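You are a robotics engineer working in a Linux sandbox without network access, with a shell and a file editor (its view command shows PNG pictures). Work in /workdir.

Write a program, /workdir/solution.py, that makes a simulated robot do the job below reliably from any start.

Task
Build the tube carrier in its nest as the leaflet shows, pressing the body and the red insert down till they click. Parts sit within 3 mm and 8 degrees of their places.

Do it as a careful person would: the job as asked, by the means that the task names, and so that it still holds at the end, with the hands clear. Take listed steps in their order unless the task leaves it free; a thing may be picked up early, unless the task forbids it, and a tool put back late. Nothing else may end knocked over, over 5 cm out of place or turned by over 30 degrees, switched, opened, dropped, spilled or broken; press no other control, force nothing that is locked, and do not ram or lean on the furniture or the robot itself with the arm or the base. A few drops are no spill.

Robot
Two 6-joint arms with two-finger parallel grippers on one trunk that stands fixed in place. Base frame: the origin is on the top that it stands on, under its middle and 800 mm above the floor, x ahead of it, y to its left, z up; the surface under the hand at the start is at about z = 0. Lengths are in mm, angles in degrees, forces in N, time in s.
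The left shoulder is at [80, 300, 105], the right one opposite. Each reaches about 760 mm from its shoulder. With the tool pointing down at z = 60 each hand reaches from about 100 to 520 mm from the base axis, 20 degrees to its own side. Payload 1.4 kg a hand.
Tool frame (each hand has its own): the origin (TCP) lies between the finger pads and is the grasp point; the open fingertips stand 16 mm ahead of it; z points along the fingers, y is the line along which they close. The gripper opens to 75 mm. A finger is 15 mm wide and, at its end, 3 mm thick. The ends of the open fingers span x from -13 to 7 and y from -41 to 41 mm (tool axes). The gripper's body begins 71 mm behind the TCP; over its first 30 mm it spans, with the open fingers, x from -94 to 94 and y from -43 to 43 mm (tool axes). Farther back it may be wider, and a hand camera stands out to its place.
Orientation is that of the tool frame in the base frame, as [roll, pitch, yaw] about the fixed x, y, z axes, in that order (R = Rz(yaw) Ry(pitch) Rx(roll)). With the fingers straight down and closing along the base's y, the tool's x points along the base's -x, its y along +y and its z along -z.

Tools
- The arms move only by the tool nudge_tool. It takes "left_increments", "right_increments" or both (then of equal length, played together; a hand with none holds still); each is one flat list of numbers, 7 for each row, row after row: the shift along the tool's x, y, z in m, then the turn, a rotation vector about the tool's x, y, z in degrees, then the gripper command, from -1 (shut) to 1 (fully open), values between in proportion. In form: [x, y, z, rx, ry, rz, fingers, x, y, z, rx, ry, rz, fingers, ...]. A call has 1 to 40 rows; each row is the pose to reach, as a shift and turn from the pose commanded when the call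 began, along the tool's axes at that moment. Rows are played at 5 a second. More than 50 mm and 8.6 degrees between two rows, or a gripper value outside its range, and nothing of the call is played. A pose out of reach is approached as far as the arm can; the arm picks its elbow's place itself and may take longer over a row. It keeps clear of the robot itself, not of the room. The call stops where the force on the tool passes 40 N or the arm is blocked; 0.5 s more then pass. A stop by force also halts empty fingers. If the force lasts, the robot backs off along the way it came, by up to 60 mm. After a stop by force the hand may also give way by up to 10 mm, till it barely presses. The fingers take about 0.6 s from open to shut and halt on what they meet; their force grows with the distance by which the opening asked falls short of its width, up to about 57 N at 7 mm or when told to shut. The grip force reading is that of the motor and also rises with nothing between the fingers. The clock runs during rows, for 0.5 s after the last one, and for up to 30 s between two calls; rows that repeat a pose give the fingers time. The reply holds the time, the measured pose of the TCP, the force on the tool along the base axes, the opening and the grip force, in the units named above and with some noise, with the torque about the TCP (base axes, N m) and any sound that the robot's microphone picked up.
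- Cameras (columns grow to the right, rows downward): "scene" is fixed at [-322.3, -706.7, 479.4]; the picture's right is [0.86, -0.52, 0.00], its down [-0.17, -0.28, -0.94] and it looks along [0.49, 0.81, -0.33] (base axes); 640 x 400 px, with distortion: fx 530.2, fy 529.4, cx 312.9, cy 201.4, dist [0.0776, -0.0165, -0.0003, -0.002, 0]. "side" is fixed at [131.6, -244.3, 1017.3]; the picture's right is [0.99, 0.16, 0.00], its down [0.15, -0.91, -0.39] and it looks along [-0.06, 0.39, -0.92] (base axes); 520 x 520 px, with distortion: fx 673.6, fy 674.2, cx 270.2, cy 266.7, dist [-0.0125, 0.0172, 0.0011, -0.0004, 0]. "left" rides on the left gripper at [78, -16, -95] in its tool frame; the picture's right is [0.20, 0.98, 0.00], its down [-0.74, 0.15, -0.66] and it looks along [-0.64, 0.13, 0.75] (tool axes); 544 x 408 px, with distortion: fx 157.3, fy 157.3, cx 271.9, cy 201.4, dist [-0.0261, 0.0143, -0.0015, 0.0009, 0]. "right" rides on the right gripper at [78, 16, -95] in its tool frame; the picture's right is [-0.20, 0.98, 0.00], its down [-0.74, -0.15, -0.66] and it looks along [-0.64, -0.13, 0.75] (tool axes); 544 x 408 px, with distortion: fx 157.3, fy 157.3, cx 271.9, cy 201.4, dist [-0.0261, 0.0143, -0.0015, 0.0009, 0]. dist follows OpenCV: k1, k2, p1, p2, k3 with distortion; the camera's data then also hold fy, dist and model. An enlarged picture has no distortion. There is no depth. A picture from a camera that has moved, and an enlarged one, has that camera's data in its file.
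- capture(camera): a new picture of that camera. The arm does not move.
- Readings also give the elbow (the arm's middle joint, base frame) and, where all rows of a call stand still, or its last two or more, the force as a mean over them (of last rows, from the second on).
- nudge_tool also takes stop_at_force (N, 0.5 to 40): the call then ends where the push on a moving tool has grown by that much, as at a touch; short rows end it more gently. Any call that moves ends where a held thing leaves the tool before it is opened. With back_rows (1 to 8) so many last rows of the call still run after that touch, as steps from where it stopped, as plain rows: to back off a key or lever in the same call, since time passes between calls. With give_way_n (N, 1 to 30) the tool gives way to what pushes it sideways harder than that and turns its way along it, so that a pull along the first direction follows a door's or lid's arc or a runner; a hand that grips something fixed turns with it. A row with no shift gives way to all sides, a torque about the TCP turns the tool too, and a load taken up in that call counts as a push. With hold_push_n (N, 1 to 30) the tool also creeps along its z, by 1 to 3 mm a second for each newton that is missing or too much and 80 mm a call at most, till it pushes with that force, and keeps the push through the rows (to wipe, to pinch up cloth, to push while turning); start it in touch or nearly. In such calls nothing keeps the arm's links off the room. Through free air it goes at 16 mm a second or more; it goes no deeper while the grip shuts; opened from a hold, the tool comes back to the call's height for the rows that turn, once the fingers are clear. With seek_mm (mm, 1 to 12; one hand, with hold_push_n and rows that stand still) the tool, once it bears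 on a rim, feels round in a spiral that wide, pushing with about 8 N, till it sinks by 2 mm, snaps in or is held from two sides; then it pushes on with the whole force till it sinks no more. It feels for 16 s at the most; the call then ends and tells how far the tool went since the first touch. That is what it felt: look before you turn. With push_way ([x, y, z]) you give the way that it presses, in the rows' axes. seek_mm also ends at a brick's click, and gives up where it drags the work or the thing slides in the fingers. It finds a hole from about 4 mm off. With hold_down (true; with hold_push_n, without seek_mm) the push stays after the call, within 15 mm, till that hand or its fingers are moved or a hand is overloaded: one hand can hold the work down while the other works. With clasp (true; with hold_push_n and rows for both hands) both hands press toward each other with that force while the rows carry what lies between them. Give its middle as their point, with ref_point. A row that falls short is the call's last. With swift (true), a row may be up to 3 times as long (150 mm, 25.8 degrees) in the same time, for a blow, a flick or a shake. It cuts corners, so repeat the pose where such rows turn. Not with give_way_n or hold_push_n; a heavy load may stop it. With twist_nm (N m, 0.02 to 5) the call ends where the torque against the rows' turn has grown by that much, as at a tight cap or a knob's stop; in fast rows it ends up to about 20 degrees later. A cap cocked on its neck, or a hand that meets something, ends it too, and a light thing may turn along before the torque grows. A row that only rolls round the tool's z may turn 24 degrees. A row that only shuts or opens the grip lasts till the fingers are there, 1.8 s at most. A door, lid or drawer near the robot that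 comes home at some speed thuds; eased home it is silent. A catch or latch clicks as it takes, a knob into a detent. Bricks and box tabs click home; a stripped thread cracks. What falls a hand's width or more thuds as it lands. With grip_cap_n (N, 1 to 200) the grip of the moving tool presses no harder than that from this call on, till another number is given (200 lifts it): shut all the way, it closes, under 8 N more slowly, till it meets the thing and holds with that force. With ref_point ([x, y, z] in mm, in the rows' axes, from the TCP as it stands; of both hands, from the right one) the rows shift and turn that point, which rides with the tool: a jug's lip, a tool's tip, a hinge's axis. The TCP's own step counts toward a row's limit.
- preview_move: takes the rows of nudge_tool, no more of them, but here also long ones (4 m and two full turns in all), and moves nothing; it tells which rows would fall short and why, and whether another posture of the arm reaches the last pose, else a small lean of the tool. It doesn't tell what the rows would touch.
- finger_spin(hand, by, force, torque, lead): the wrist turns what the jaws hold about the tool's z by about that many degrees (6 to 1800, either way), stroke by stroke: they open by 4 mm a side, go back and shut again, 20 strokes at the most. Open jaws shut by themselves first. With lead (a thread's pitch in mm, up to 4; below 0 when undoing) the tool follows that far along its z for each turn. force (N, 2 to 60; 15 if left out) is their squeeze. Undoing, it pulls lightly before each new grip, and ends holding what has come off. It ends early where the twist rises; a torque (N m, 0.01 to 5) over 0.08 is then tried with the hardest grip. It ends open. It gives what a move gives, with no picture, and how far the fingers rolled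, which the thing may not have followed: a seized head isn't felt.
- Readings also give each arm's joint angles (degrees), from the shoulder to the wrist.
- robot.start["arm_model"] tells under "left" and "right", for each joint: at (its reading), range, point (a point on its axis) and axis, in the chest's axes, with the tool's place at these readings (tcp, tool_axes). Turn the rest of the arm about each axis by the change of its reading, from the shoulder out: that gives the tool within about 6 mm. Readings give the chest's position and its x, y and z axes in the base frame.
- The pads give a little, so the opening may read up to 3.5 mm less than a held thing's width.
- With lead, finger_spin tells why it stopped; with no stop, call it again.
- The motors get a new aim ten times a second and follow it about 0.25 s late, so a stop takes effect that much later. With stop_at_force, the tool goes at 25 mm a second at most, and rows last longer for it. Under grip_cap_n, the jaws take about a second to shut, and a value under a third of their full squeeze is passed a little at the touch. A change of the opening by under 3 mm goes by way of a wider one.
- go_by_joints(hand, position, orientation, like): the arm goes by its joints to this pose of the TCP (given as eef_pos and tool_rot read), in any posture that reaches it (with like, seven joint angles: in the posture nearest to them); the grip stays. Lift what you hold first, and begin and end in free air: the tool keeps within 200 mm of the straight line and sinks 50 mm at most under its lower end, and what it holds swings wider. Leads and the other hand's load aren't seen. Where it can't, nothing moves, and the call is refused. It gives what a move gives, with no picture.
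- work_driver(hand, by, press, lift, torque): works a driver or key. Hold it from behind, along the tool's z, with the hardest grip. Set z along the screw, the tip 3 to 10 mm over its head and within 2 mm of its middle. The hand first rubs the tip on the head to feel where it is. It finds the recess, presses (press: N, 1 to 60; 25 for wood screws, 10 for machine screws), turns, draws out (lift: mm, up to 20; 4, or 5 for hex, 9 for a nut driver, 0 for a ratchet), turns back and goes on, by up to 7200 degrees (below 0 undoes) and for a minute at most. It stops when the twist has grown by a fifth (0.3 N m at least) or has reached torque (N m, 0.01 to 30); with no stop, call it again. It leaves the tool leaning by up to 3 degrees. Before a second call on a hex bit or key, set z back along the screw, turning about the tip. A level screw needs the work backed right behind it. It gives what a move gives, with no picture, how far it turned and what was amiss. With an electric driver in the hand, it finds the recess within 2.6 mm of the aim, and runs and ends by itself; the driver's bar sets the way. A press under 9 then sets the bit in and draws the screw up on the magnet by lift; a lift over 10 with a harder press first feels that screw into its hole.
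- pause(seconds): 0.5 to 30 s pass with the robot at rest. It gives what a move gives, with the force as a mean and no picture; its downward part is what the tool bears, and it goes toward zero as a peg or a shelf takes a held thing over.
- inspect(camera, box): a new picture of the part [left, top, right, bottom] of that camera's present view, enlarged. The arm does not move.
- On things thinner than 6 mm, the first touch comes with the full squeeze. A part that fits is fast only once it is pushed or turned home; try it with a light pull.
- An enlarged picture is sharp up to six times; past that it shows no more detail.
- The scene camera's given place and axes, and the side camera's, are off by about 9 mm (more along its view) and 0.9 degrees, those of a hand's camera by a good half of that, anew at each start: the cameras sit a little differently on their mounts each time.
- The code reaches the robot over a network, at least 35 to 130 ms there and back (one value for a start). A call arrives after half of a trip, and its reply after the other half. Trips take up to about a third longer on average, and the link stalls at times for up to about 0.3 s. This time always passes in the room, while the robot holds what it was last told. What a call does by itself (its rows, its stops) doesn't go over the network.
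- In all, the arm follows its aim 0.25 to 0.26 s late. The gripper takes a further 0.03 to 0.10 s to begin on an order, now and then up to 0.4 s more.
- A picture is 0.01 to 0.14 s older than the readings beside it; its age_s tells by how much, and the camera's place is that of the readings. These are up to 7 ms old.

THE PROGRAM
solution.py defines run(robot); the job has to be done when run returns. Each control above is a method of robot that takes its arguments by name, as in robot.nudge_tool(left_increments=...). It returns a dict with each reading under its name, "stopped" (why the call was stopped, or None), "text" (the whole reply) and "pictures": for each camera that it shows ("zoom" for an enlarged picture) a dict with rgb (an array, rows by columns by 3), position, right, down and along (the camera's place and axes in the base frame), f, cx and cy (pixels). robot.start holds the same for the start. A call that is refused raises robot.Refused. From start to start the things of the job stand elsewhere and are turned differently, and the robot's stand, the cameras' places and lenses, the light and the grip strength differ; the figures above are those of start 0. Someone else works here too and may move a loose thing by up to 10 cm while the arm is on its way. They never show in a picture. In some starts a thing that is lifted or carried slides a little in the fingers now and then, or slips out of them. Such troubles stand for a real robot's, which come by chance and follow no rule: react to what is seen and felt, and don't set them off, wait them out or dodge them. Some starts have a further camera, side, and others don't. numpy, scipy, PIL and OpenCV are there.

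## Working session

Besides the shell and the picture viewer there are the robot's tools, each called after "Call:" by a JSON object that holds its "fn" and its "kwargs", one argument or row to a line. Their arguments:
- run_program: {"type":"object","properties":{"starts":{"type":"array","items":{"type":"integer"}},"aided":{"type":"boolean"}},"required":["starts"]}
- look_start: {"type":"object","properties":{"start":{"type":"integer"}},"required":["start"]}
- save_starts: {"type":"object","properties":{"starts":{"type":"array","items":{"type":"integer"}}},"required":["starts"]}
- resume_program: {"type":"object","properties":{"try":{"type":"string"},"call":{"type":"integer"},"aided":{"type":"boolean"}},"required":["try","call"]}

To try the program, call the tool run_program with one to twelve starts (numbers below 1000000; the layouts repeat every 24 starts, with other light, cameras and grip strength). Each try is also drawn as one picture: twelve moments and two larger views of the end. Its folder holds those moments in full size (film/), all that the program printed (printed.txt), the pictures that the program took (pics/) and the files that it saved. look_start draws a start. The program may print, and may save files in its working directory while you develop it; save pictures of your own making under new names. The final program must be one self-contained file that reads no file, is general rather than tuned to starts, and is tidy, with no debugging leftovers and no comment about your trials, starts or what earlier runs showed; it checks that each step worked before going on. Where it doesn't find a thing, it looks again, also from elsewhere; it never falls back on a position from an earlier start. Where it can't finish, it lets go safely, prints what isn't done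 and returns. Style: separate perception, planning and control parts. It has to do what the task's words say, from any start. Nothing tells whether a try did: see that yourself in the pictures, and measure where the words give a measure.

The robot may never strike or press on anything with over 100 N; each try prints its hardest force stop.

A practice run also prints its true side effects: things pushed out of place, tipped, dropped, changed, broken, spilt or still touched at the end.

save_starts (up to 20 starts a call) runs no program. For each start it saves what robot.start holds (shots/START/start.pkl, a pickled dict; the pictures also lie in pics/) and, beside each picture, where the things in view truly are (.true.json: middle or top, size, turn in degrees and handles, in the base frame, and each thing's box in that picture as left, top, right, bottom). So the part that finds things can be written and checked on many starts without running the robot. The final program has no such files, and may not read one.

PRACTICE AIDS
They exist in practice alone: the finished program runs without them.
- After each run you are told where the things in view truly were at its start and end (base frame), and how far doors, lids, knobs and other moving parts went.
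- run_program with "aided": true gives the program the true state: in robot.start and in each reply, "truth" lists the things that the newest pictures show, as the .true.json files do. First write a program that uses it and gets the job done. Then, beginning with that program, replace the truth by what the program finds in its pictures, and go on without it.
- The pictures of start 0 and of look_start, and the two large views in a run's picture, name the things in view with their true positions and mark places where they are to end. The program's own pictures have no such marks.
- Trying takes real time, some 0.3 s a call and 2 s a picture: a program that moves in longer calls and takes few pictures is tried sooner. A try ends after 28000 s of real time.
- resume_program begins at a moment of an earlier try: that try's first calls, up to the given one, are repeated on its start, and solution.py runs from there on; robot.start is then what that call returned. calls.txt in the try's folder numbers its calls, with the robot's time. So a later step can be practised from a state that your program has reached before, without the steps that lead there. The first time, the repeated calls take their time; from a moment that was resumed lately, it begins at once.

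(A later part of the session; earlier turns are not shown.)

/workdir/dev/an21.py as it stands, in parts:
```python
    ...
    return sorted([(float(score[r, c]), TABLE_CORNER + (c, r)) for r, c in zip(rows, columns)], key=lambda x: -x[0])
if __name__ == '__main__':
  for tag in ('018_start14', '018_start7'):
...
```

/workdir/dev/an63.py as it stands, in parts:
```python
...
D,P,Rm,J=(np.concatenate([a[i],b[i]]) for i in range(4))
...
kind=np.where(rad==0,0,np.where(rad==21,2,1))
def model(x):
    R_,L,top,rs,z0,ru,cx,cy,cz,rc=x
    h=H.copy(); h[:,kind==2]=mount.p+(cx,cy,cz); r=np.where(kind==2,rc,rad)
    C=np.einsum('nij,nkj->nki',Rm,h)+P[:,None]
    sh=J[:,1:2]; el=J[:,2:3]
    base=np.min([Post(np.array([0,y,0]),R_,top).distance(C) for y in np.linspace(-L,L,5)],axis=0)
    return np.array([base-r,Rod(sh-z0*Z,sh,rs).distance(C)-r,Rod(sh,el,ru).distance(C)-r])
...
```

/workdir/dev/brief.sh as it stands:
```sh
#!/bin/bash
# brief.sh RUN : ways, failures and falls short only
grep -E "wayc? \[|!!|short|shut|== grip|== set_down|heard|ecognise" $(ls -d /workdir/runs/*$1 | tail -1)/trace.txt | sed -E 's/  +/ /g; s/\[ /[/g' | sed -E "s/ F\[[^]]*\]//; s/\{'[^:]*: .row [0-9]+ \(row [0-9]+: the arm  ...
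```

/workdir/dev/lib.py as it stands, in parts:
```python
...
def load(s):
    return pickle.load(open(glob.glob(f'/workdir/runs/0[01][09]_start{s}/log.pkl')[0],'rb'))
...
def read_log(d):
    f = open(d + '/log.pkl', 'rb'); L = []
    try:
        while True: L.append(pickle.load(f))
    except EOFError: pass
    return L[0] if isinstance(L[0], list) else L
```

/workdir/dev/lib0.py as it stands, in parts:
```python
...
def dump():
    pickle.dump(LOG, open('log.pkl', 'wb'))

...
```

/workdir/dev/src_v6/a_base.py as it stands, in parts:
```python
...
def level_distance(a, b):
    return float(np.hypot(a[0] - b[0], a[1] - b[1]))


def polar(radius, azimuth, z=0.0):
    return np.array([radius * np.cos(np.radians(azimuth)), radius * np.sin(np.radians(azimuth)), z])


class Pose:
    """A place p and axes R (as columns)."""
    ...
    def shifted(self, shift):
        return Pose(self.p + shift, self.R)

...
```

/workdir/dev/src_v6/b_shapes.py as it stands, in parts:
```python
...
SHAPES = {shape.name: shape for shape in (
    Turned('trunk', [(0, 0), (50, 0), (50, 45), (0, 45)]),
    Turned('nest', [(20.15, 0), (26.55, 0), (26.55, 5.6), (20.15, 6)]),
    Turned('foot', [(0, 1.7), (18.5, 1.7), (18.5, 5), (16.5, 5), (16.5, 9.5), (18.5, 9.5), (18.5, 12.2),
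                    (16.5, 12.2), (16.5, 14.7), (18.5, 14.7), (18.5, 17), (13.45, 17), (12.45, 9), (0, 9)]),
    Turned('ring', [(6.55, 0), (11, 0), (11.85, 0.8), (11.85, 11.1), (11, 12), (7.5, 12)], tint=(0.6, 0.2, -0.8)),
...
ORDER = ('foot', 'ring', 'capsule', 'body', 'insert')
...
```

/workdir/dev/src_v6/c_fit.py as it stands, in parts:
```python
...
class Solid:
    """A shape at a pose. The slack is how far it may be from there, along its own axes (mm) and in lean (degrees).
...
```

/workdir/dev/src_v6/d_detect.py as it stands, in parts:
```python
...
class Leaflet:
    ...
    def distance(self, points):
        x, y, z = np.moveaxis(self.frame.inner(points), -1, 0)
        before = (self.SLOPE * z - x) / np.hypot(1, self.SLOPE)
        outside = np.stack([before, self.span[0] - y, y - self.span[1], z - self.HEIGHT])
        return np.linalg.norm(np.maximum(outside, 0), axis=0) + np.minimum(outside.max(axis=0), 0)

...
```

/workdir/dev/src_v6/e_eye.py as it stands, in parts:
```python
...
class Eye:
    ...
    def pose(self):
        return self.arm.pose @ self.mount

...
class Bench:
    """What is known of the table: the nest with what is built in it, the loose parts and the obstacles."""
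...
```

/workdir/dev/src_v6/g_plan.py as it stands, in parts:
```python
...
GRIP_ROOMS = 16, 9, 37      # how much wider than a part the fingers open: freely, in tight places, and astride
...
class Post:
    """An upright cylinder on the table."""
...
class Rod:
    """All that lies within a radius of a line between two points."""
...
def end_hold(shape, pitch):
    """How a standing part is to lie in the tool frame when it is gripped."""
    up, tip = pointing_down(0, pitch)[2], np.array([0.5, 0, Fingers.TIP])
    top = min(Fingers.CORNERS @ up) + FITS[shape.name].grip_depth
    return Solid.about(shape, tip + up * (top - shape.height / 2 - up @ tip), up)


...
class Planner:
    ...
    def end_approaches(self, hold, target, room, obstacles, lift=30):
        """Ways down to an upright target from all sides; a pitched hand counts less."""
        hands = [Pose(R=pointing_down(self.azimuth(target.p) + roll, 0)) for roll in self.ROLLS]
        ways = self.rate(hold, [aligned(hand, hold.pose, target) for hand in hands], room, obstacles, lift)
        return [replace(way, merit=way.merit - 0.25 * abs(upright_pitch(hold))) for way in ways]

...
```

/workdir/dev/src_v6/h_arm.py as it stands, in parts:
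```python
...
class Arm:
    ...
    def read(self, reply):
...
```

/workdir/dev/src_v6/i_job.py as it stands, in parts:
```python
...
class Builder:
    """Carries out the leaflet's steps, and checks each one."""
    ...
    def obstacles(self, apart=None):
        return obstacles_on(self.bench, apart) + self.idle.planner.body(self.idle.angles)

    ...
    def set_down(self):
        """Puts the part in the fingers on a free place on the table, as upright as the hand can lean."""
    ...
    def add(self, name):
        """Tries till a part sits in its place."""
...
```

Call:
{"fn": "run_program", "kwargs": {
  "starts": [108,110,111,112,113,114,115,116,117,118,119,120],
  "aided": true
}}

```text
start 108: the program ran to its end; ended at 215 s after 261 calls; force stops 0; side effects: none; picture: runs/052_start108/film.png
truly, at the start (base frame, mm): ribbed carrier foot middle [188.0, 382.0, 9.0], turned -91.0 degrees; brass ballast ring middle [77.0, 151.0, 6.0], turned -34.0 degrees; blue chip capsule middle [242.0, 22.0, 6.0], turned -39.0 degrees; numbered carrier body middle [268.0, 267.0, 15.0], turned 68.0 degrees; red funnel insert middle [143.0, 221.0, 14.0], turned 56.0 degrees; blue plug middle [377.0, -293.0, 7.0], turned -90.0 degrees; red plug middle [377.0, -227.0, 7.0], turned -90.0 degrees; carrier leaflet middle [449.0, 320.0, 133.0], turned -90.0 degrees; red plug middle [377.0, -163.0, 7.0], turned -90.0 degrees; red lead middle [250.0, -195.0, 3.0]; green plug middle [377.0, -97.0, 7.0], turned -90.0 degrees; green plug middle [377.0, -33.0, 7.0], turned -90.0 degrees; green lead middle [250.0, -65.0, 3.0]
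truly, at the end (base frame, mm): ribbed carrier foot middle [183.0, 149.0, 15.0], turned 157.0 degrees; brass ballast ring middle [183.0, 149.0, 21.0], turned -29.0 degrees; blue chip capsule middle [183.0, 150.0, 21.0], turned -32.0 degrees; numbered carrier body middle [183.0, 149.0, 38.0], turned 87.0 degrees; red funnel insert middle [183.0, 149.0, 46.0], turned 11.0 degrees; blue plug middle [377.0, -293.0, 7.0], turned -90.0 degrees; red plug middle [377.0, -227.0, 7.0], turned -90.0 degrees; red plug middle [377.0, -163.0, 7.0], turned -90.0 degrees; carrier leaflet middle [449.0, 320.0, 133.0], turned -90.0 degrees; red lead middle [250.0, -195.0, 3.0]; green plug middle [377.0, -97.0, 7.0], turned -90.0 degrees; green plug middle [377.0, -33.0, 7.0], turned -90.0 degrees; green lead middle [250.0, -65.0, 3.0]
#206 snap
#254 snap
END calls 261 pics 86 t 215 real 474 cpu 43 mem 178

start 110: the program ran to its end; ended at 160 s after 94 calls; force stops 0; side effects: none; picture: runs/052_start110/film.png
truly, at the start (base frame, mm): ribbed carrier foot middle [90.0, 126.0, 9.0], turned 58.0 degrees; brass ballast ring middle [117.0, 38.0, 6.0], turned 148.0 degrees; blue chip capsule middle [108.0, -125.0, 6.0], turned -113.0 degrees; numbered carrier body middle [224.0, 280.0, 15.0], turned 42.0 degrees; red funnel insert middle [222.0, 174.0, 14.0], turned 119.0 degrees; red plug middle [377.0, -277.0, 7.0], turned -90.0 degrees; blue plug middle [377.0, -343.0, 7.0], turned -90.0 degrees; red plug middle [377.0, -213.0, 7.0], turned -90.0 degrees; carrier leaflet middle [444.0, 206.0, 133.0], turned -92.0 degrees; green plug middle [377.0, -147.0, 7.0], turned -90.0 degrees; red lead middle [250.0, -245.0, 3.0]; green plug middle [377.0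, -83.0, 7.0], turned -90.0 degrees; green lead middle [250.0, -115.0, 3.0]
truly, at the end (base frame, mm): ribbed carrier foot middle [69.0, 208.0, 9.0], turned 65.0 degrees; brass ballast ring middle [117.0, 38.0, 6.0], turned 148.0 degrees; blue chip capsule middle [108.0, -125.0, 6.0], turned -113.0 degrees; numbered carrier body middle [224.0, 280.0, 15.0], turned 42.0 degrees; red funnel insert middle [222.0, 174.0, 14.0], turned 119.0 degrees; red plug middle [377.0, -277.0, 7.0], turned -90.0 degrees; blue plug middle [377.0, -343.0, 7.0], turned -90.0 degrees; red plug middle [377.0, -213.0, 7.0], turned -90.0 degrees; green plug middle [377.0, -147.0, 7.0], turned -90.0 degrees; red lead middle [250.0, -245.0, 3.0]; green plug middle [377.0, -83.0, 7.0], turned -90.0 degrees; green lead middle [250.0, -115.0, 3.0]; carrier leaflet middle [444.0, 206.0, 133.0], turned -92.0 degrees
Not put in: foot, ring, capsule, body, insert (there is no room to grip the foot).
 get_over: there is no room to grip the foot
#60 !! get_over: there is no room to grip the foot
#63 !! get_over: there is no room to grip the foot
#66 !! get_over: there is no room to grip the foot
#69 !! get_over: there is no room to grip the foot
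#72 !! get_over: there is no room to grip the foot
#75 !! get_over: there is no room to grip the foot
#78 !! get_over: there is no room to grip the foot
#81 !! get_over: there is no room to grip the foot
#84 !! get_over: there is no room to grip the foot
#87 !! get_over: there is no room to grip the foot
#87 !! add: there is no room to grip the foot
END calls 94 pics 49 t 160 real 413 cpu 115 mem 171

start 111: the program ran to its end; ended at 437 s after 423 calls; force stops 0; side effects: none; picture: runs/052_start111/film.png
truly, at the start (base frame, mm): ribbed carrier foot middle [289.0, 200.0, 9.0], turned -156.0 degrees; brass ballast ring middle [165.0, 242.0, 6.0], turned 101.0 degrees; blue chip capsule middle [315.0, 129.0, 6.0], turned 68.0 degrees; numbered carrier body middle [294.0, 80.0, 15.0], turned -175.0 degrees; red funnel insert middle [272.0, 139.0, 14.0], turned 42.0 degrees; blue plug middle [377.0, -293.0, 7.0], turned -90.0 degrees; red plug middle [377.0, -227.0, 7.0], turned -90.0 degrees; carrier leaflet middle [471.0, 269.0, 133.0], turned -83.0 degrees; red plug middle [377.0, -163.0, 7.0], turned -90.0 degrees; red lead middle [250.0, -195.0, 3.0]; green plug middle [377.0, -97.0, 7.0], turned -90.0 degrees; green plug middle [377.0, -33.0, 7.0], turned -90.0 degrees; green lead middle [250.0, -65.0, 3.0]
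truly, at the end (base frame, mm): ribbed carrier foot middle [183.0, 151.0, 15.0], turned -131.0 degrees; brass ballast ring middle [183.0, 150.0, 21.0], turned 35.0 degrees; blue chip capsule middle [183.0, 150.0, 21.0], turned 62.0 degrees; numbered carrier body middle [183.0, 151.0, 38.0], turned 168.0 degrees; red funnel insert middle [183.0, 151.0, 46.0], turned 31.0 degrees; blue plug middle [377.0, -293.0, 7.0], turned -90.0 degrees; red plug middle [377.0, -227.0, 7.0], turned -90.0 degrees; red plug middle [377.0, -163.0, 7.0], turned -90.0 degrees; red lead middle [250.0, -195.0, 3.0]; carrier leaflet middle [471.0, 269.0, 133.0], turned -83.0 degrees; green plug middle [377.0, -97.0, 7.0], turned -90.0 degrees; green plug middle [377.0, -33.0, 7.0], turned -90.0 degrees; green lead middle [250.0, -65.0, 3.0]
#29 !! grip: the foot has moved
#221 stopped in row 5 (left hand): the held thing left the tool; the comman
#221 !! place: the body is not in the fingers
#268 stopped in row 18 (left hand): the force on the tool changed by as muc
#314 stopped in row 23 (left hand): the force on the tool changed by as muc
#367 snap
#417 snap
END calls 423 pics 132 t 436 real 903 cpu 143 mem 180

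start 112: the program ran to its end; ended at 283 s after 311 calls; force stops 0; side effects: none; picture: runs/052_start112/film.png
truly, at the start (base frame, mm): ribbed carrier foot middle [130.0, 439.0, 9.0], turned -89.0 degrees; brass ballast ring middle [167.0, 502.0, 6.0], turned 157.0 degrees; blue chip capsule middle [277.0, 194.0, 6.0], turned 92.0 degrees; numbered carrier body middle [259.0, 308.0, 15.0], turned -85.0 degrees; red funnel insert middle [226.0, 162.0, 14.0], turned 109.0 degrees; blue plug middle [377.0, -193.0, 7.0], turned -90.0 degrees; red plug middle [377.0, -127.0, 7.0], turned -90.0 degrees; red plug middle [377.0, -63.0, 7.0], turned -90.0 degrees; red lead middle [250.0, -95.0, 3.0]; green plug middle [377.0, 3.0, 7.0], turned -90.0 degrees; carrier leaflet middle [449.0, 475.0, 133.0], turned -84.0 degrees; green plug middle [377.0, 67.0, 7.0], turned -90.0 degrees; green lead middle [250.0, 35.0, 3.0]
truly, at the end (base frame, mm): ribbed carrier foot middle [182.0, 250.0, 15.0], turned -88.0 degrees; brass ballast ring middle [182.0, 250.0, 21.0], turned -3.0 degrees; blue chip capsule middle [182.0, 250.0, 21.0], turned 32.0 degrees; numbered carrier body middle [182.0, 250.0, 38.0], turned -171.0 degrees; red funnel insert middle [182.0, 250.0, 46.0], turned 74.0 degrees; blue plug middle [377.0, -193.0, 7.0], turned -90.0 degrees; red plug middle [377.0, -127.0, 7.0], turned -90.0 degrees; green lead middle [250.0, 35.0, 3.0]; red plug middle [377.0, -63.0, 7.0], turned -90.0 degrees; red lead middle [250.0, -95.0, 3.0]; green plug middle [377.0, 67.0, 7.0], turned -90.0 degrees; green plug middle [377.0, 3.0, 7.0], turned -90.0 degrees
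#50 !! put_in: the foot is not in the fingers
#68 !! grip: the ring has moved
#241 snap
#300 snap
END calls 311 pics 97 t 283 real 626 cpu 76 mem 193

start 113: the program ran to its end; ended at 230 s after 211 calls; force stops 0; side effects: none; picture: runs/052_start113/film.png
truly, at the start (base frame, mm): ribbed carrier foot middle [110.0, 99.0, 9.0], turned 20.0 degrees; brass ballast ring middle [134.0, -100.0, 6.0], turned 119.0 degrees; blue chip capsule middle [109.0, -18.0, 6.0], turned 16.0 degrees; numbered carrier body middle [148.0, 197.0, 15.0], turned -115.0 degrees; red funnel insert middle [256.0, 95.0, 14.0], turned -148.0 degrees; red plug middle [377.0, -327.0, 7.0], turned -90.0 degrees; red plug middle [377.0, -263.0, 7.0], turned -90.0 degrees; blue plug middle [377.0, -393.0, 7.0], turned -90.0 degrees; green plug middle [377.0, -197.0, 7.0], turned -90.0 degrees; carrier leaflet middle [447.0, 228.0, 133.0], turned -88.0 degrees; red lead middle [250.0, -295.0, 3.0]; green plug middle [377.0, -133.0, 7.0], turned -90.0 degrees; green lead middle [250.0, -165.0, 3.0]
truly, at the end (base frame, mm): ribbed carrier foot middle [15.0, 80.0, 9.0], turned 14.0 degrees; brass ballast ring middle [134.0, -100.0, 6.0], turned 119.0 degrees; blue chip capsule middle [109.0, -18.0, 6.0], turned 16.0 degrees; numbered carrier body middle [148.0, 197.0, 15.0], turned -115.0 degrees; red funnel insert middle [256.0, 95.0, 14.0], turned -148.0 degrees; red plug middle [377.0, -327.0, 7.0], turned -90.0 degrees; red plug middle [377.0, -263.0, 7.0], turned -90.0 degrees; blue plug middle [377.0, -393.0, 7.0], turned -90.0 degrees; green plug middle [377.0, -197.0, 7.0], turned -90.0 degrees; red lead middle [250.0, -295.0, 3.0]; green plug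 middle [377.0, -133.0, 7.0], turned -90.0 degrees; carrier leaflet middle [447.0, 228.0, 133.0], turned -88.0 degrees; green lead middle [250.0, -165.0, 3.0]
Not put in: foot, ring, capsule, body, insert (there is no room to grip the foot).
there is no room to grip the foot
#181 !! get_over: there is no room to grip the foot
#184 !! get_over: there is no room to grip the foot
#187 !! get_over: there is no room to grip the foot
#190 !! get_over: there is no room to grip the foot
#193 !! get_over: there is no room to grip the foot
#196 !! get_over: there is no room to grip the foot
#199 !! get_over: there is no room to grip the foot
#202 !! get_over: there is no room to grip the foot
#205 !! get_over: there is no room to grip the foot
#208 !! get_over: there is no room to grip the foot
#208 !! add: there is no room to grip the foot
END calls 211 pics 52 t 230 real 548 cpu 138 mem 172

start 114: the program ran to its end; ended at 251 s after 290 calls; force stops 0; side effects: none; picture: runs/052_start114/film.png
truly, at the start (base frame, mm): ribbed carrier foot middle [229.0, 154.0, 9.0], turned -48.0 degrees; brass ballast ring middle [314.0, 7.0, 6.0], turned -154.0 degrees; blue chip capsule middle [243.0, 57.0, 6.0], turned -59.0 degrees; numbered carrier body middle [230.0, 253.0, 15.0], turned -170.0 degrees; red funnel insert middle [21.0, 156.0, 14.0], turned -178.0 degrees; red plug middle [377.0, -327.0, 7.0], turned -90.0 degrees; red plug middle [377.0, -263.0, 7.0], turned -90.0 degrees; blue plug middle [377.0, -393.0, 7.0], turned -90.0 degrees; green plug middle [377.0, -197.0, 7.0], turned -90.0 degrees; red lead middle [250.0, -295.0, 3.0]; green plug middle [377.0, -133.0, 7.0], turned -90.0 degrees; carrier leaflet middle [481.0, 184.0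, 133.0], turned -83.0 degrees; green lead middle [250.0, -165.0, 3.0]
truly, at the end (base frame, mm): ribbed carrier foot middle [184.0, 50.0, 15.0], turned -40.0 degrees; brass ballast ring middle [184.0, 50.0, 21.0], turned -168.0 degrees; blue chip capsule middle [184.0, 51.0, 21.0], turned -117.0 degrees; numbered carrier body middle [184.0, 50.0, 38.0], turned 131.0 degrees; red funnel insert middle [184.0, 50.0, 46.0], turned 146.0 degrees; red plug middle [377.0, -327.0, 7.0], turned -90.0 degrees; red plug middle [377.0, -263.0, 7.0], turned -90.0 degrees; blue plug middle [377.0, -393.0, 7.0], turned -90.0 degrees; green plug middle [377.0, -197.0, 7.0], turned -90.0 degrees; red lead middle [250.0, -295.0, 3.0]; green plug middle [377.0, -133.0, 7.0], turned -90.0 degrees; green lead middle [250.0, -165.0, 3.0]; carrier leaflet middle [481.0, 184.0, 133.0], turned -83.0 degrees
#233 snap
#283 snap
END calls 290 pics 91 t 251 real 568 cpu 65 mem 192

start 115: the program ran to its end; ended at 292 s after 325 calls; force stops 0; side effects: none; picture: runs/052_start115/film.png
truly, at the start (base frame, mm): ribbed carrier foot middle [249.0, 294.0, 9.0], turned 102.0 degrees; brass ballast ring middle [158.0, 224.0, 6.0], turned 104.0 degrees; blue chip capsule middle [244.0, 147.0, 6.0], turned -10.0 degrees; numbered carrier body middle [208.0, 219.0, 15.0], turned 102.0 degrees; red funnel insert middle [241.0, 94.0, 14.0], turned -170.0 degrees; red plug middle [377.0, -277.0, 7.0], turned -90.0 degrees; blue plug middle [377.0, -343.0, 7.0], turned -90.0 degrees; red plug middle [377.0, -213.0, 7.0], turned -90.0 degrees; carrier leaflet middle [461.0, 254.0, 133.0], turned -86.0 degrees; green plug middle [377.0, -147.0, 7.0], turned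 -90.0 degrees; red lead middle [250.0, -245.0, 3.0]; green plug middle [377.0, -83.0, 7.0], turned -90.0 degrees; green lead middle [250.0, -115.0, 3.0]
truly, at the end (base frame, mm): ribbed carrier foot middle [183.0, 99.0, 15.0], turned 84.0 degrees; brass ballast ring middle [182.0, 99.0, 21.0], turned 91.0 degrees; blue chip capsule middle [183.0, 99.0, 21.0], turned -80.0 degrees; numbered carrier body middle [183.0, 99.0, 38.0], turned 51.0 degrees; red funnel insert middle [183.0, 99.0, 46.0], turned 140.0 degrees; red plug middle [377.0, -277.0, 7.0], turned -90.0 degrees; blue plug middle [377.0, -343.0, 7.0], turned -90.0 degrees; red plug middle [377.0, -213.0, 7.0], turned -90.0 degrees; green plug middle [377.0, -147.0, 7.0], turned -90.0 degrees; red lead middle [250.0, -245.0, 3.0]; carrier leaflet middle [461.0, 254.0, 133.0], turned -86.0 degrees; green plug middle [377.0, -83.0, 7.0], turned -90.0 degrees; green lead middle [250.0, -115.0, 3.0]
#97 stopped in row 4 (left hand): the held thing left the tool; the comman
#97 !! pick: the ring is not in the fingers
#265 snap
#317 snap
END calls 325 pics 105 t 292 real 616 cpu 74 mem 206

start 116: the program ran to its end; ended at 337 s after 326 calls; force stops 0; side effects: none; picture: runs/052_start116/film.png
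truly, at the start (base frame, mm): ribbed carrier foot middle [206.0, 249.0, 9.0], turned 36.0 degrees; brass ballast ring middle [190.0, 110.0, 6.0], turned 147.0 degrees; blue chip capsule middle [259.0, -15.0, 6.0], turned -151.0 degrees; numbered carrier body middle [145.0, 165.0, 15.0], turned 48.0 degrees; red funnel insert middle [59.0, -134.0, 14.0], turned 129.0 degrees; carrier leaflet middle [394.0, 211.0, 133.0], turned -89.0 degrees; red plug middle [327.0, -327.0, 7.0], turned -90.0 degrees; red plug middle [327.0, -263.0, 7.0], turned -90.0 degrees; blue plug middle [327.0, -393.0, 7.0], turned -90.0 degrees; green plug middle [327.0, -197.0, 7.0], turned -90.0 degrees; red lead middle [200.0, -295.0, 3.0]; green plug middle [327.0, -133.0, 7.0], turned -90.0 degrees; green lead middle [200.0, -165.0, 3.0]
truly, at the end (base frame, mm): ribbed carrier foot middle [133.0, 50.0, 15.0], turned -39.0 degrees; brass ballast ring middle [134.0, 50.0, 21.0], turned 129.0 degrees; blue chip capsule middle [134.0, 50.0, 21.0], turned -158.0 degrees; numbered carrier body middle [133.0, 50.0, 38.0], turned 2.0 degrees; red funnel insert middle [133.0, 50.0, 46.0], turned -125.0 degrees; red plug middle [327.0, -327.0, 7.0], turned -90.0 degrees; red plug middle [327.0, -263.0, 7.0], turned -90.0 degrees; blue plug middle [327.0, -393.0, 7.0], turned -90.0 degrees; green plug middle [327.0, -197.0, 7.0], turned -90.0 degrees; carrier leaflet middle [394.0, 211.0, 133.0], turned -89.0 degrees; red lead middle [200.0, -295.0, 3.0]; green plug middle [327.0, -133.0, 7.0], turned -90.0 degrees; green lead middle [200.0, -165.0, 3.0]
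#38 !! grip: the foot has moved
#264 snap
#319 snap
END calls 326 pics 101 t 337 real 715 cpu 107 mem 190

start 117: the program ran to its end; ended at 262 s after 317 calls; force stops 0; side effects: none; picture: runs/052_start117/film.png
truly, at the start (base frame, mm): ribbed carrier foot middle [144.0, 50.0, 9.0], turned -58.0 degrees; brass ballast ring middle [250.0, 39.0, 6.0], turned -163.0 degrees; blue chip capsule middle [228.0, 260.0, 6.0], turned 178.0 degrees; numbered carrier body middle [264.0, 98.0, 15.0], turned 42.0 degrees; red funnel insert middle [219.0, 343.0, 14.0], turned -12.0 degrees; blue plug middle [377.0, -293.0, 7.0], turned -90.0 degrees; red plug middle [377.0, -227.0, 7.0], turned -90.0 degrees; carrier leaflet middle [412.0, 392.0, 133.0], turned -86.0 degrees; red plug middle [377.0, -163.0, 7.0], turned -90.0 degrees; red lead middle [250.0, -195.0, 3.0]; green plug middle [377.0, -97.0, 7.0], turned -90.0 degrees; green plug middle [377.0, -33.0, 7.0], turned -90.0 degrees; green lead middle [250.0, -65.0, 3.0]
truly, at the end (base frame, mm): ribbed carrier foot middle [183.0, 150.0, 15.0], turned -27.0 degrees; brass ballast ring middle [184.0, 150.0, 21.0], turned -151.0 degrees; blue chip capsule middle [184.0, 150.0, 21.0], turned 121.0 degrees; numbered carrier body middle [183.0, 150.0, 38.0], turned 36.0 degrees; red funnel insert middle [183.0, 150.0, 46.0], turned -98.0 degrees; blue plug middle [377.0, -293.0, 7.0], turned -90.0 degrees; red plug middle [377.0, -227.0, 7.0], turned -90.0 degrees; red plug middle [377.0, -163.0, 7.0], turned -90.0 degrees; carrier leaflet middle [412.0, 392.0, 133.0], turned -86.0 degrees; red lead middle [250.0, -195.0, 3.0]; green plug middle [377.0, -97.0, 7.0], turned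 -90.0 degrees; green plug middle [377.0, -33.0, 7.0], turned -90.0 degrees; green lead middle [250.0, -65.0, 3.0]
#264 snap
#310 snap
END calls 317 pics 103 t 262 real 605 cpu 72 mem 191

start 118: the program ran to its end; ended at 220 s after 273 calls; force stops 0; side effects: none; picture: runs/052_start118/film.png
truly, at the start (base frame, mm): ribbed carrier foot middle [91.0, 96.0, 9.0], turned 89.0 degrees; brass ballast ring middle [254.0, 407.0, 6.0], turned -145.0 degrees; blue chip capsule middle [39.0, 153.0, 6.0], turned -140.0 degrees; numbered carrier body middle [250.0, 211.0, 15.0], turned 49.0 degrees; red funnel insert middle [182.0, 235.0, 14.0], turned 85.0 degrees; blue plug middle [377.0, -293.0, 7.0], turned -90.0 degrees; red plug middle [377.0, -227.0, 7.0], turned -90.0 degrees; carrier leaflet middle [449.0, 320.0, 133.0], turned -90.0 degrees; red plug middle [377.0, -163.0, 7.0], turned -90.0 degrees; red lead middle [250.0, -195.0, 3.0]; green plug middle [377.0, -97.0, 7.0], turned -90.0 degrees; green plug middle [377.0, -33.0, 7.0], turned -90.0 degrees; green lead middle [250.0, -65.0, 3.0]
truly, at the end (base frame, mm): ribbed carrier foot middle [183.0, 150.0, 15.0], turned 79.0 degrees; brass ballast ring middle [184.0, 150.0, 21.0], turned 134.0 degrees; blue chip capsule middle [183.0, 149.0, 21.0], turned -130.0 degrees; numbered carrier body middle [183.0, 150.0, 38.0], turned 24.0 degrees; red funnel insert middle [183.0, 150.0, 46.0], turned 25.0 degrees; blue plug middle [377.0, -293.0, 7.0], turned -90.0 degrees; red plug middle [377.0, -227.0, 7.0], turned -90.0 degrees; red plug middle [377.0, -163.0, 7.0], turned -90.0 degrees; carrier leaflet middle [449.0, 320.0, 133.0], turned -90.0 degrees; red lead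 middle [250.0, -195.0, 3.0]; green plug middle [377.0, -97.0, 7.0], turned -90.0 degrees; green plug middle [377.0, -33.0, 7.0], turned -90.0 degrees; green lead middle [250.0, -65.0, 3.0]
#217 snap
#266 snap
END calls 273 pics 87 t 220 real 493 cpu 50 mem 194

start 119: the program ran to its end; ended at 224 s after 274 calls; force stops 0; side effects: none; picture: runs/052_start119/film.png
truly, at the start (base frame, mm): ribbed carrier foot middle [146.0, 247.0, 9.0], turned 140.0 degrees; brass ballast ring middle [93.0, 68.0, 6.0], turned 48.0 degrees; blue chip capsule middle [115.0, -79.0, 6.0], turned -96.0 degrees; numbered carrier body middle [81.0, 167.0, 15.0], turned 79.0 degrees; red funnel insert middle [138.0, 149.0, 14.0], turned -17.0 degrees; red plug middle [377.0, -327.0, 7.0], turned -90.0 degrees; red plug middle [377.0, -263.0, 7.0], turned -90.0 degrees; carrier leaflet middle [422.0, 237.0, 133.0], turned -83.0 degrees; blue plug middle [377.0, -393.0, 7.0], turned -90.0 degrees; green plug middle [377.0, -197.0, 7.0], turned -90.0 degrees; red lead middle [250.0, -295.0, 3.0]; green plug middle [377.0, -133.0, 7.0], turned -90.0 degrees; green lead middle [250.0, -165.0, 3.0]
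truly, at the end (base frame, mm): ribbed carrier foot middle [182.0, 51.0, 15.0], turned 71.0 degrees; brass ballast ring middle [182.0, 51.0, 21.0], turned -2.0 degrees; blue chip capsule middle [182.0, 52.0, 21.0], turned -28.0 degrees; numbered carrier body middle [182.0, 51.0, 38.0], turned 68.0 degrees; red funnel insert middle [182.0, 51.0, 46.0], turned -37.0 degrees; red plug middle [377.0, -327.0, 7.0], turned -90.0 degrees; red plug middle [377.0, -263.0, 7.0], turned -90.0 degrees; blue plug middle [377.0, -393.0, 7.0], turned -90.0 degrees; green plug middle [377.0, -197.0, 7.0], turned -90.0 degrees; carrier leaflet middle [422.0, 237.0, 133.0], turned -83.0 degrees; red lead middle [250.0, -295.0, 3.0]; green plug middle [377.0, -133.0, 7.0], turned -90.0 degrees; green lead middle [250.0, -165.0, 3.0]
#217 snap
#267 snap
END calls 274 pics 88 t 224 real 510 cpu 56 mem 170

start 120: the program ran to its end; ended at 254 s after 298 calls; force stops 0; side effects: none; picture: runs/052_start120/film.png
truly, at the start (base frame, mm): ribbed carrier foot middle [171.0, 138.0, 9.0], turned -89.0 degrees; brass ballast ring middle [175.0, -8.0, 6.0], turned 91.0 degrees; blue chip capsule middle [166.0, -45.0, 6.0], turned -113.0 degrees; numbered carrier body middle [37.0, 160.0, 15.0], turned -123.0 degrees; red funnel insert middle [216.0, 235.0, 14.0], turned 148.0 degrees; red plug middle [327.0, -327.0, 7.0], turned -90.0 degrees; carrier leaflet middle [407.0, 227.0, 133.0], turned -92.0 degrees; red plug middle [327.0, -263.0, 7.0], turned -90.0 degrees; blue plug middle [327.0, -393.0, 7.0], turned -90.0 degrees; green plug middle [327.0, -197.0, 7.0], turned -90.0 degrees; red lead middle [200.0, -295.0, 3.0]; green plug middle [327.0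, -133.0, 7.0], turned -90.0 degrees; green lead middle [200.0, -165.0, 3.0]
truly, at the end (base frame, mm): ribbed carrier foot middle [134.0, 50.0, 15.0], turned -107.0 degrees; brass ballast ring middle [134.0, 49.0, 21.0], turned 118.0 degrees; blue chip capsule middle [134.0, 50.0, 21.0], turned -114.0 degrees; numbered carrier body middle [134.0, 50.0, 38.0], turned -126.0 degrees; red funnel insert middle [134.0, 50.0, 46.0], turned 77.0 degrees; red plug middle [327.0, -327.0, 7.0], turned -90.0 degrees; red plug middle [327.0, -263.0, 7.0], turned -90.0 degrees; blue plug middle [327.0, -393.0, 7.0], turned -90.0 degrees; green plug middle [327.0, -197.0, 7.0], turned -90.0 degrees; red lead middle [200.0, -295.0, 3.0]; carrier leaflet middle [407.0, 227.0, 133.0], turned -92.0 degrees; green plug middle [327.0, -133.0, 7.0], turned -90.0 degrees; green lead middle [200.0, -165.0, 3.0]
#222 snap
#274 stopped in row 6 (left hand): the force on the tool changed by as much
#292 snap
END calls 298 pics 94 t 254 real 580 cpu 72 mem 203
```

```bash
cd /workdir
dev/brief.sh 052_start113 | uniq | head -14; grep -E "identify|refreshed" runs/052_start113/trace.txt | sed -n 6,12p | cut -c1-190; grep -E "identify" runs/052_start110/trace.txt | tail -2 | cut -c1-190; cat > dev/an66.py <<'EOF'
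exec(open('/workdir/dev/lib.py').read())
n=0; E=[]
for run in sorted(glob.glob('/workdir/runs/04[12]_*')+glob.glob('/workdir/runs/05[12]_*')):
    L=read_log(run); n+=1; first={}; last={}; picked=set(); ev=[]
    for i,l in enumerate(L):
        rep=l[2]
        for t in (rep.get('truth') or []) if isinstance(rep,dict) else []:
            nm=t['name'].split()[-1]
            if nm in ORDER:
                c=np.array(t['centre']); first.setdefault(nm,c)
                if c[2]>first[nm][2]+3: picked.add(nm)
                if nm not in picked: last[nm]=c
    for nm in ORDER:
        d=level_distance(first[nm],last[nm]) if nm in last else 0
        if d>20: E.append(nm); print(run[-11:],nm,first[nm][:2],last[nm][:2],round(d),end=' | ')
print(); print(n,{k:E.count(k) for k in ORDER})
EOF
python dev/an66.py
```

```text
 way [212.3 -75.9 105. 10.1 1.4] clear 30 merit 17 open 53
 wayc [216.5 -77.3 105. 10. 2.4] clear 30 merit 17 open 53
 way [216.5 -77.3 105. 10. 2.4] clear 30 merit 17 open 53
== grip #29 t26
#34 !! grip: the foot has moved
 way [228.8 -101.6 105. -10.3 21.8] clear -20 merit -26 open 53
 #65 recognise foot sup 0.89 axis [0.1 0.5 10. ] mid [7.9 67.8 17.8] ev 88 OK
 wayc [232.2 -102.4 105. -10.3 22.8] clear -21 merit -27 open 53
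 way [232.2 -102.4 105. -10.3 22.8] clear -21 merit -27 open 53
== grip #96 t75
 #98 d[17.1 -1.2 37.7] g53 -> p[10. 73.6 78.4] op52.8 BODY short by 15.0 mm
 #102 d[5.4 -0.6 12.8] g53 -> p[10.6 75.6 64.1] op52.8 BODY short by 13.0 mm
 #103 d[5.4 -0.6 12.8] g53 -> p[10.6 75.6 64.1] op52.8 BODY short by 13.0 mm
 #104 d[5.4 -0.6 12.8] g53 -> p[10.6 75.7 64. ] op52.8 BODY short by 14.0 mm
  #11 identify [('body', 0.64), ('foot', 0.56)] [244. 121.   0.] -> None
  #15 identify [('ring', 0.95), ('insert', 0.73), ('body', 0.72), ('foot', 0.6)] [ 134. -108.    0.] -> ring p[ 134.8 -103.4    4. ] lean[-1.4  0.5] sup 0.86
  #16 identify [('foot', 0.94), ('body', 0.89), ('nest', 0.67)] [111.  93.   0.] -> foot p[112.   94.3   2.7] lean[-1.4  0.9] sup 0.93
  #17 identify [('capsule', 0.91)] [109. -25.   0.] -> capsule p[110.2 -22.7   2.4] lean[-1.2  0.2] sup 0.91
  #24 identify [('nest', 0.77), ('foot', 0.76), ('body', 0.74)] [179.  38.   6.] -> nest p[179.5  40.3  13.6] lean[-1.   2.1] sup 0.73
  #25 identify [('foot', 0.98), ('body', 0.97), ('nest', 0.54), ('insert', 0.54), ('ring', 0.53)] [152. 188.   0.] -> body p[145.3 185.8   3.1] lean[-1.1  1.8] sup 0.95
  refreshed trunk trunk p[ -3.5 -11.8   3.5] lean[-0.8  2. ] sup 0.73 clutter [] leaflet [343.8 307.5   0. ]
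  #84 identify [('foot', 0.94), ('body', 0.91), ('nest', 0.7)] [ 72. 206.   0.] -> foot p[ 71.4 206.6   4. ] lean[-0.4  0.9] sup 0.87
  #87 identify [('foot', 0.94), ('body', 0.92), ('nest', 0.7)] [ 72. 206.   0.] -> foot p[ 71.2 206.7   4.2] lean[-0.1  0.8] sup 0.85
041_start72 ring [175.  -8.] [244. -64.] 89 | 041_start73 foot [164. 141.] [226. 180.] 73 | 041_start74 body [ 80. 140.] [ 26. 121.] 57 | 041_start75 body [119. 175.] [176. 246.] 91 | 041_start80 foot [244. 221.] [223. 311.] 92 | 042_start85 insert [104.  75.] [129. 158.] 87 | 042_start86 body [224. 280.] [158. 264.] 68 | 042_start88 foot [130. 439.] [ 90. 507.] 79 | 042_start90 ring [314.   7.] [264. -67.] 89 | 042_start92 foot [206. 249.] [117. 251.] 89 | 042_start95 body [ 81. 167.] [ 16. 147.] 68 | 51_start102 body [207. 236.] [171. 328.] 99 | 51_start104 body [261.  87.] [306. 141.] 70 | 51_start106 foot [279. 121.] [263.  29.] 93 | 52_start110 foot [ 90. 126.] [ 69. 208.] 85 | 52_start111 foot [289. 200.] [299. 291.] 92 | 52_start112 ring [167. 502.] [175. 412.] 90 | 52_start113 foot [110.  99.] [15. 80.] 97 | 52_start116 foot [206. 249.] [126. 224.] 84 | 
48 {'foot': 9, 'ring': 3, 'capsule': 0, 'body': 6, 'insert': 1}
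```

```bash
cd /workdir; sed -n '/^class Shape/,/^class Fingers/p' src/b_shapes.py | head -60; grep -n "SHAPES = " -A22 src/b_shapes.py; grep -n "^class Fit" -A24 src/b_shapes.py; grep -h "refreshed trunk" runs/05[12]*/trace.txt | grep -v "sup 0.00" | grep -oE "p\[[^]]*\]" | uniq | tr -s ' ' | tr '\n' ' '
```

```text
99:SHAPES = {shape.name: shape for shape in (
100-    Turned('trunk', [(0, 0), (50, 0), (50, 45), (0, 45)]),
101-    Turned('nest', [(20.15, 0), (26.55, 0), (26.55, 5.6), (20.15, 6)]),
102-    Turned('foot', [(0, 1.7), (18.5, 1.7), (18.5, 5), (16.5, 5), (16.5, 9.5), (18.5, 9.5), (18.5, 12.2),
103-                    (16.5, 12.2), (16.5, 14.7), (18.5, 14.7), (18.5, 17), (13.45, 17), (12.45, 9), (0, 9)]),
104-    Turned('ring', [(6.55, 0), (11, 0), (11.85, 0.8), (11.85, 11.1), (11, 12), (7.5, 12)], tint=(0.6, 0.2, -0.8)),
105-    Turned('capsule', [(0, 0), (5.05, 0), (5.9, 0.9), (5.9, 11.1), (5.05, 12), (0, 12)],
106-           tint=(-0.7, 0, 0.7), reversible=True, disc=4.55),
107-    Turned('body', [(13, 0), (16.2, 0), (16.2, 27.5), (14.65, 29), (10.8, 29), (9.8, 8.5), (0, 8.5), (0, 4.5),
108-                    (12.4, 4.5)]),
109-    Turned('insert', [(6.9, 0), (8.2, 0), (9.2, 1), (9.2, 20), (13.2, 20), (13.2, 27.4), (12.6, 28), (10.25, 28),
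110-                      (6.9, 23)], tint=(0.8, -0.5, -0.3)))}
111-NEST_PLATE = 6.0
112-ORDER = ('foot', 'ring', 'capsule', 'body', 'insert')
113-
114-
115-@dataclass(frozen=True)
116-class Fit:
117-    """How a part goes in. Heights count from the nest's plate."""
118-    host: str           # what it goes into or onto
119-    seat: float         # the height of its underside at the end
120-    mouth: float        # the height at which its underside has to be in line
121-    rim: float          # the height at which the fingertips would meet the host
116:class Fit:
117-    """How a part goes in. Heights count from the nest's plate."""
118-    host: str           # what it goes into or onto
119-    seat: float         # the height of its underside at the end
120-    mouth: float        # the height at which its underside has to be in line
121-    rim: float          # the height at which the fingertips would meet the host
122-    play: float         # how far it can sit off the host's axis
123-    grip_depth: float   # how far down its side the fingers reach
124-    catch: float = 0    # how far over its seat it rests on its catch
125-    clicks: int = 0     # how many catches hold in the carrier once its own has clicked
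126-
127-
128-FITS = {'foot': Fit('nest', 0, 6, 6, 1.7, 8.5),
129-        'ring': Fit('foot', 9, 17, 17, 1.4, 6),
130-        'capsule': Fit('ring', 9, 21, 21, 0.8, 6),
131-        'body': Fit('foot', 17, 21, 17, 0.3, 14, catch=4, clicks=1),
132-        'insert': Fit('body', 26, 46, 46, 0.3, 5.5, catch=1.5, clicks=2)}
133-
134-
p[-6.2 4. 6.1] p[ 6.9 -7.1 11.8] p[-6.5 -4.4 4.9] p[-8.3 -8. 4.4] p[-8.5 -6.4 8.5] p[-5.2 0.1 3.3] p[ -3.5 -11.8 3.5] p[-4.1 -5.4 23.6] p[-5.7 -3.5 6.4] p[-3.1 -9.8 5.2] p[-11. -8.7 8.9] p[-12.5 -3.3 8.3] 
```

```bash
cd /workdir; cat > dev/an67.py <<'EOF'
# dead-zone odds under the mover, for several grip repertoires (model only)
exec(open('/workdir/dev/lib.py').read())
import json
from multiprocessing import Pool
L=read_log('/workdir/runs/052_start113')
class R: pass
r=R(); r.start=L[0][2]; r.Refused=Exception
B=Builder(r); pl=B.arm.planner
lay={}
for run in sorted(glob.glob('/workdir/runs/05[12]_*')+glob.glob('/workdir/runs/047_start85')):
    P={}
    for l in read_log(run)[:30]:
        for t in (l[2].get('truth') or []):
            P.setdefault(t['name'].split()[-1],np.array(t['centre']))
    last=[t for l in read_log(run)[-60:] for t in (l[2].get('truth') or []) if 'foot' in t['name']]
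    P['nest']=np.array(last[-1]['centre']) if last and last[-1]['centre'][2]>13 else np.array([183,100 if '110' in run else 50,0])
    if all(k in P for k in ORDER): lay[int(run.split('start')[1])%24]=P
rng=np.random.default_rng(1); S=[]; total=0
while total<2400:
    k=rng.choice(list(lay)); P=lay[k]; nm=rng.choice(ORDER,p=(.45,.17,.03,.3,.05)); rad=SHAPES[nm].radius
    p=(P[nm]+polar(rng.uniform(55,100),rng.uniform(0,360)))*(1,1,0)
    later=ORDER[ORDER.index(nm)+1:]
    if np.linalg.norm(p)<52+rad or level_distance(p,pl.base)<38+rad or np.abs(p-P['nest'])[:2].max()<33+rad or p[0]>P.get('leaflet',[450])[0]-96-rad and p[1]>P.get('leaflet',[0,250])[1]-210: continue
    if any(level_distance(p,P[o])<rad+SHAPES[o].radius for o in later): continue
    total+=1
    if np.linalg.norm(p)<105 or level_distance(p,pl.base)<135 or p[0]<0 or p[1]<-100: S.append((k,nm,p,later,rng.normal(0,3,2)))
def test(s):
    k,nm,p,later,noise=s; P=lay[k]; sh=SHAPES[nm]
    off=np.r_[noise+((-6,-6) if np.linalg.norm(p)<130 else (3,1)),4]
    B.bench=Bench(); B.bench.trunk=Solid(SHAPES['trunk'],Pose(off))
    for o in (*later,'nest'): B.bench.seen[o]=Solid(SHAPES[o],Pose(P[o]*(1,1,0)+off+(6*Z if o=='nest' else 0)))
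    target=Pose(p+off); obs=B.obstacles(nm)
    def best(pitches,asides):
        top=-99
        for aside in asides:
            for room in GRIP_ROOMS:
                for pitch in pitches:
                    h=end_hold(sh,pitch); level=np.cross(Y,h.pose.axis); level*=np.sign(level[0])
                    h=replace(h,pose=h.pose.shifted(aside*level))
                    top=max(top,max(w.clearance for w in pl.end_approaches(h,target,room,obs)))
                    if top>3: return top
        return top
    a=best(pl.PITCHES,(0,))
    b=a if a>3 else max(a,best((30,40),(0,)))
    c=b if b>3 else max(b,best((0,-10,-20,-28),(6+.2*sh.radius,)),best((20,30,40),(-4-.2*sh.radius,)))
    return a,b,c
if __name__=='__main__':
    with Pool(8) as pool: res=np.array(pool.map(test,S))
    pickle.dump((S,res,total),open('/workdir/dev/dead.pkl','wb'))
    zone=np.array(['base' if level_distance(s[2],pl.base)<150 else 'trunk' if np.linalg.norm(s[2])<125 else 'other' for s in S])
    print(len(lay),'layouts',total,'moves',len(S),'tested')
    for z in ('base','trunk','other'): print(z,[(round(100*np.sum((res[:,i]<1)&(zone==z))/total,2)) for i in range(3)],'% of moves')
EOF
nproc; time python dev/an67.py
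```

```text
2
Still running in the background as job /tmp/bash_jobs.1000/cbca54cc1094 (pid 27208).
```

```bash
cd /workdir; cat /tmp/bash_jobs.1000/cbca54cc1094/std*; cat > dev/an68.py <<'EOF'
exec(open('/workdir/dev/lib.py').read())
S,res,total=pickle.load(open('/workdir/dev/dead.pkl','rb'))
for s,r in zip(S,res):
    if r[2]<1:
        p=s[2]; print('%s(%.0f,%.0f) r%.0f az%.0f: %.0f'%(s[1][:4],p[0],p[1],level_distance(p,np.array([60,300,0])),np.degrees(np.arctan2(p[1]-300,p[0]-60)),r[2]),end='; ')
EOF
python dev/an68.py
```

```text
real	10m41.482s
user	17m29.528s
sys	2m11.888s
2
24 layouts 2400 moves 649 tested
base [np.float64(4.33), np.float64(4.33), np.float64(2.83)] % of moves
trunk [np.float64(0.38), np.float64(0.04), np.float64(0.0)] % of moves
other [np.float64(0.0), np.float64(0.0), np.float64(0.0)] % of moves
inse(61,209) r91 az-90: -4; foot(37,238) r66 az-110: -14; body(18,240) r74 az-125: -5; foot(42,209) r93 az-101: -3; foot(24,242) r68 az-121: -13; body(55,243) r57 az-95: -9; inse(76,234) r67 az-76: -13; inse(60,197) r103 az-90: 1; foot(57,380) r81 az92: -5; caps(49,222) r79 az-98: -16; foot(65,208) r92 az-87: -1; ring(112,271) r60 az-29: -6; foot(44,211) r90 az-101: -5; foot(99,348) r62 az51: -14; foot(81,222) r81 az-75: -4; foot(120,301) r60 az1: -4; foot(101,344) r60 az47: -15; foot(53,203) r97 az-94: -5; foot(119,300) r59 az-0: -4; foot(-9,246) r88 az-142: -0; foot(62,205) r95 az-89: -4; ring(82,236) r68 az-71: -10; foot(50,221) r80 az-97: -6; body(74,222) r80 az-80: -4; foot(41,214) r88 az-102: -4; foot(50,241) r60 az-99: -8; inse(42,237) r66 az-106: -19; ring(80,217) r85 az-77: 0; foot(61,399) r99 az89: -1; foot(99,356) r68 az55: -13; foot(113,354) r76 az46: -1; body(66,214) r86 az-86: -1; ring(44,233) r69 az-103: -16; foot(124,288) r65 az-11: -4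; body(41,218) r84 az-103: -5; inse(85,235) r69 az-69: -7; body(29,255) r55 az-125: -21; foot(58,213) r87 az-92: -4; ring(75,239) r63 az-76: -21; caps(24,213) r94 az-112: -0; body(95,236) r73 az-62: -4; foot(101,367) r78 az58: -1; body(77,225) r77 az-77: -4; body(118,279) r62 az-20: -2; foot(84,241) r63 az-68: -11; foot(103,356) r70 az53: -7; body(64,208) r92 az-87: -0; foot(124,305) r64 az4: -4; foot(19,237) r75 az-123: -7; foot(96,347) r59 az53: -15; foot(49,222) r79 az-98: -8; foot(39,220) r83 az-105: -3; foot(105,357) r72 az52: -3; body(115,270) r63 az-29: -1; body(113,268) r62 az-31: 1; ring(63,239) r61 az-87: -18; body(34,229) r75 az-110: -8; ring(32,241) r65 az-116: -15; inse(76,210) r92 az-80: -0; ring(53,242) r58 az-97: -12; body(64,227) r73 az-87: -9; body(126,292) r66 az-7: 1; foot(112,337) r64 az36: -7; body(45,207) r94 az-99: -4; body(118,294) r59 az-6: -3; foot(122,325) r66 az22: -3; foot(114,327) r60 az26: -5; foot(95,371) r79 az64: -1; 
```

```bash
cd /workdir; cat > dev/an69.py <<'EOF'
exec(open('/workdir/dev/an63.py').read().split('def model')[0])
C=np.einsum('nij,nkj->nki',Rm,H)+P[:,None]; sh=J[:,1:2]; el=J[:,2:3]
rest=np.minimum((Rod(sh-25*Z,sh,42).distance(C)-rad).min(1),(Rod(sh,el,28).distance(C)-rad).min(1))
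def posts(x): return np.min([Post(np.array([0,y,0]),x[0],x[2]).distance(C) for y in np.linspace(-x[1],x[1],5)],axis=0)
def rod(x): return Rod(np.array([0,-x[1],x[2]]),np.array([0,x[1],x[2]]),x[0]).distance(C)
def cut(x): return np.maximum(rod(x),C[...,2]-x[3])
def rod2(x): return np.minimum(rod(x),rod((x[0],x[1],x[3])))
m=rest>7; print(m.sum())
for f,x0 in ((posts,[42,70,68]),(rod,[45,68,33]),(cut,[47,68,33,68]),(rod2,[35,78,25,40])):
    g=lambda x:(f(x)-rad).min(1)[m]
    s=least_squares(g,x0,loss='soft_l1',f_scale=2); r=g(s.x); print(f.__name__,s.x.round(1),np.percentile(r,[0,5,25,50,75,95,100]).round(1))
    print('    by z',[(int(v),round(float(np.median(r[D[m,2]==v])),1)) for v in np.unique(D[m,2])],'by az',[(int(v),round(float(np.median(r[D[m,1]==v])),1)) for v in np.unique(D[m,1])])
    q=(D[m,3]>=0)&(D[m,3]<=50)&(D[m,4]<0); print('    roll 0-50, pitched',[(int(v),round(float(np.median(r[q&(D[m,2]==v)])),1)) for v in np.unique(D[m,2][q])])
EOF
python dev/an69.py; grep -n "def off_line" -A3 src/a_base.py; grep -n "def upward" -A4 src/*.py
```

```text
756
posts [47.6 64.7 85.8] [-18.8  -8.1  -3.5  -0.1   2.2  28.6  57.1]
    by z [(20, -6.2), (28, -3.9), (50, 1.9), (60, -1.5), (70, 0.3), (105, 15.9)] by az [(-90, -0.3), (-70, -0.3), (-45, -2.0), (0, 25.1)]
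    roll 0-50, pitched [(20, -6.2), (28, -4.3), (50, 1.9), (60, 0.5), (70, 0.5), (105, 15.9)]
rod [56.4 57.2 48.7] [-19.6  -8.2  -2.3   0.1   1.7  26.3  53.6]
    by z [(20, -2.7), (28, 0.6), (50, 0.9), (60, -0.0), (70, -0.4), (105, 18.2)] by az [(-90, 0.3), (-70, -0.9), (-45, -5.1), (0, 26.1)]
    roll 0-50, pitched [(20, 0.1), (28, 0.9), (50, 1.1), (60, -1.1), (70, -1.2), (105, 18.7)]
cut [49.7 65.1 44.8 88.9] [-14.2  -4.   -1.2  -0.    0.7  33.8  63.7]
    by z [(20, -2.3), (28, -0.4), (50, 0.1), (60, -0.4), (70, 0.0), (105, 27.0)] by az [(-90, 0.0), (-70, -0.3), (-45, -1.4), (0, 34.8)]
    roll 0-50, pitched [(20, -1.0), (28, -0.3), (50, 0.0), (60, -1.7), (70, -0.3), (105, 27.7)]
rod2 [52.3 60.2 40.6 70.4] [-32.8 -10.6  -3.6   0.2   2.3  20.9  42.3]
    by z [(20, -5.7), (28, -0.6), (50, 1.5), (60, -2.1), (70, 0.3), (105, 8.8)] by az [(-90, 0.6), (-70, -0.7), (-45, -5.1), (0, 22.1)]
    roll 0-50, pitched [(20, -0.1), (28, 0.1), (50, 1.6), (60, 0.9), (70, 1.2), (105, 13.0)]
98:def off_line(offset, direction):
99-    return float(np.linalg.norm(np.cross(offset, unit(direction))))
100-
101-
src/a_base.py:93:def upward(pose):
src/a_base.py-94-    """The way up from a part: along its axis if it stands on either end, else plumb."""
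src/a_base.py-95-    return pose.axis * np.sign(pose.axis[2]) if abs(pose.axis[2]) > 0.9 else Z
src/a_base.py-96-
src/a_base.py-97-
```

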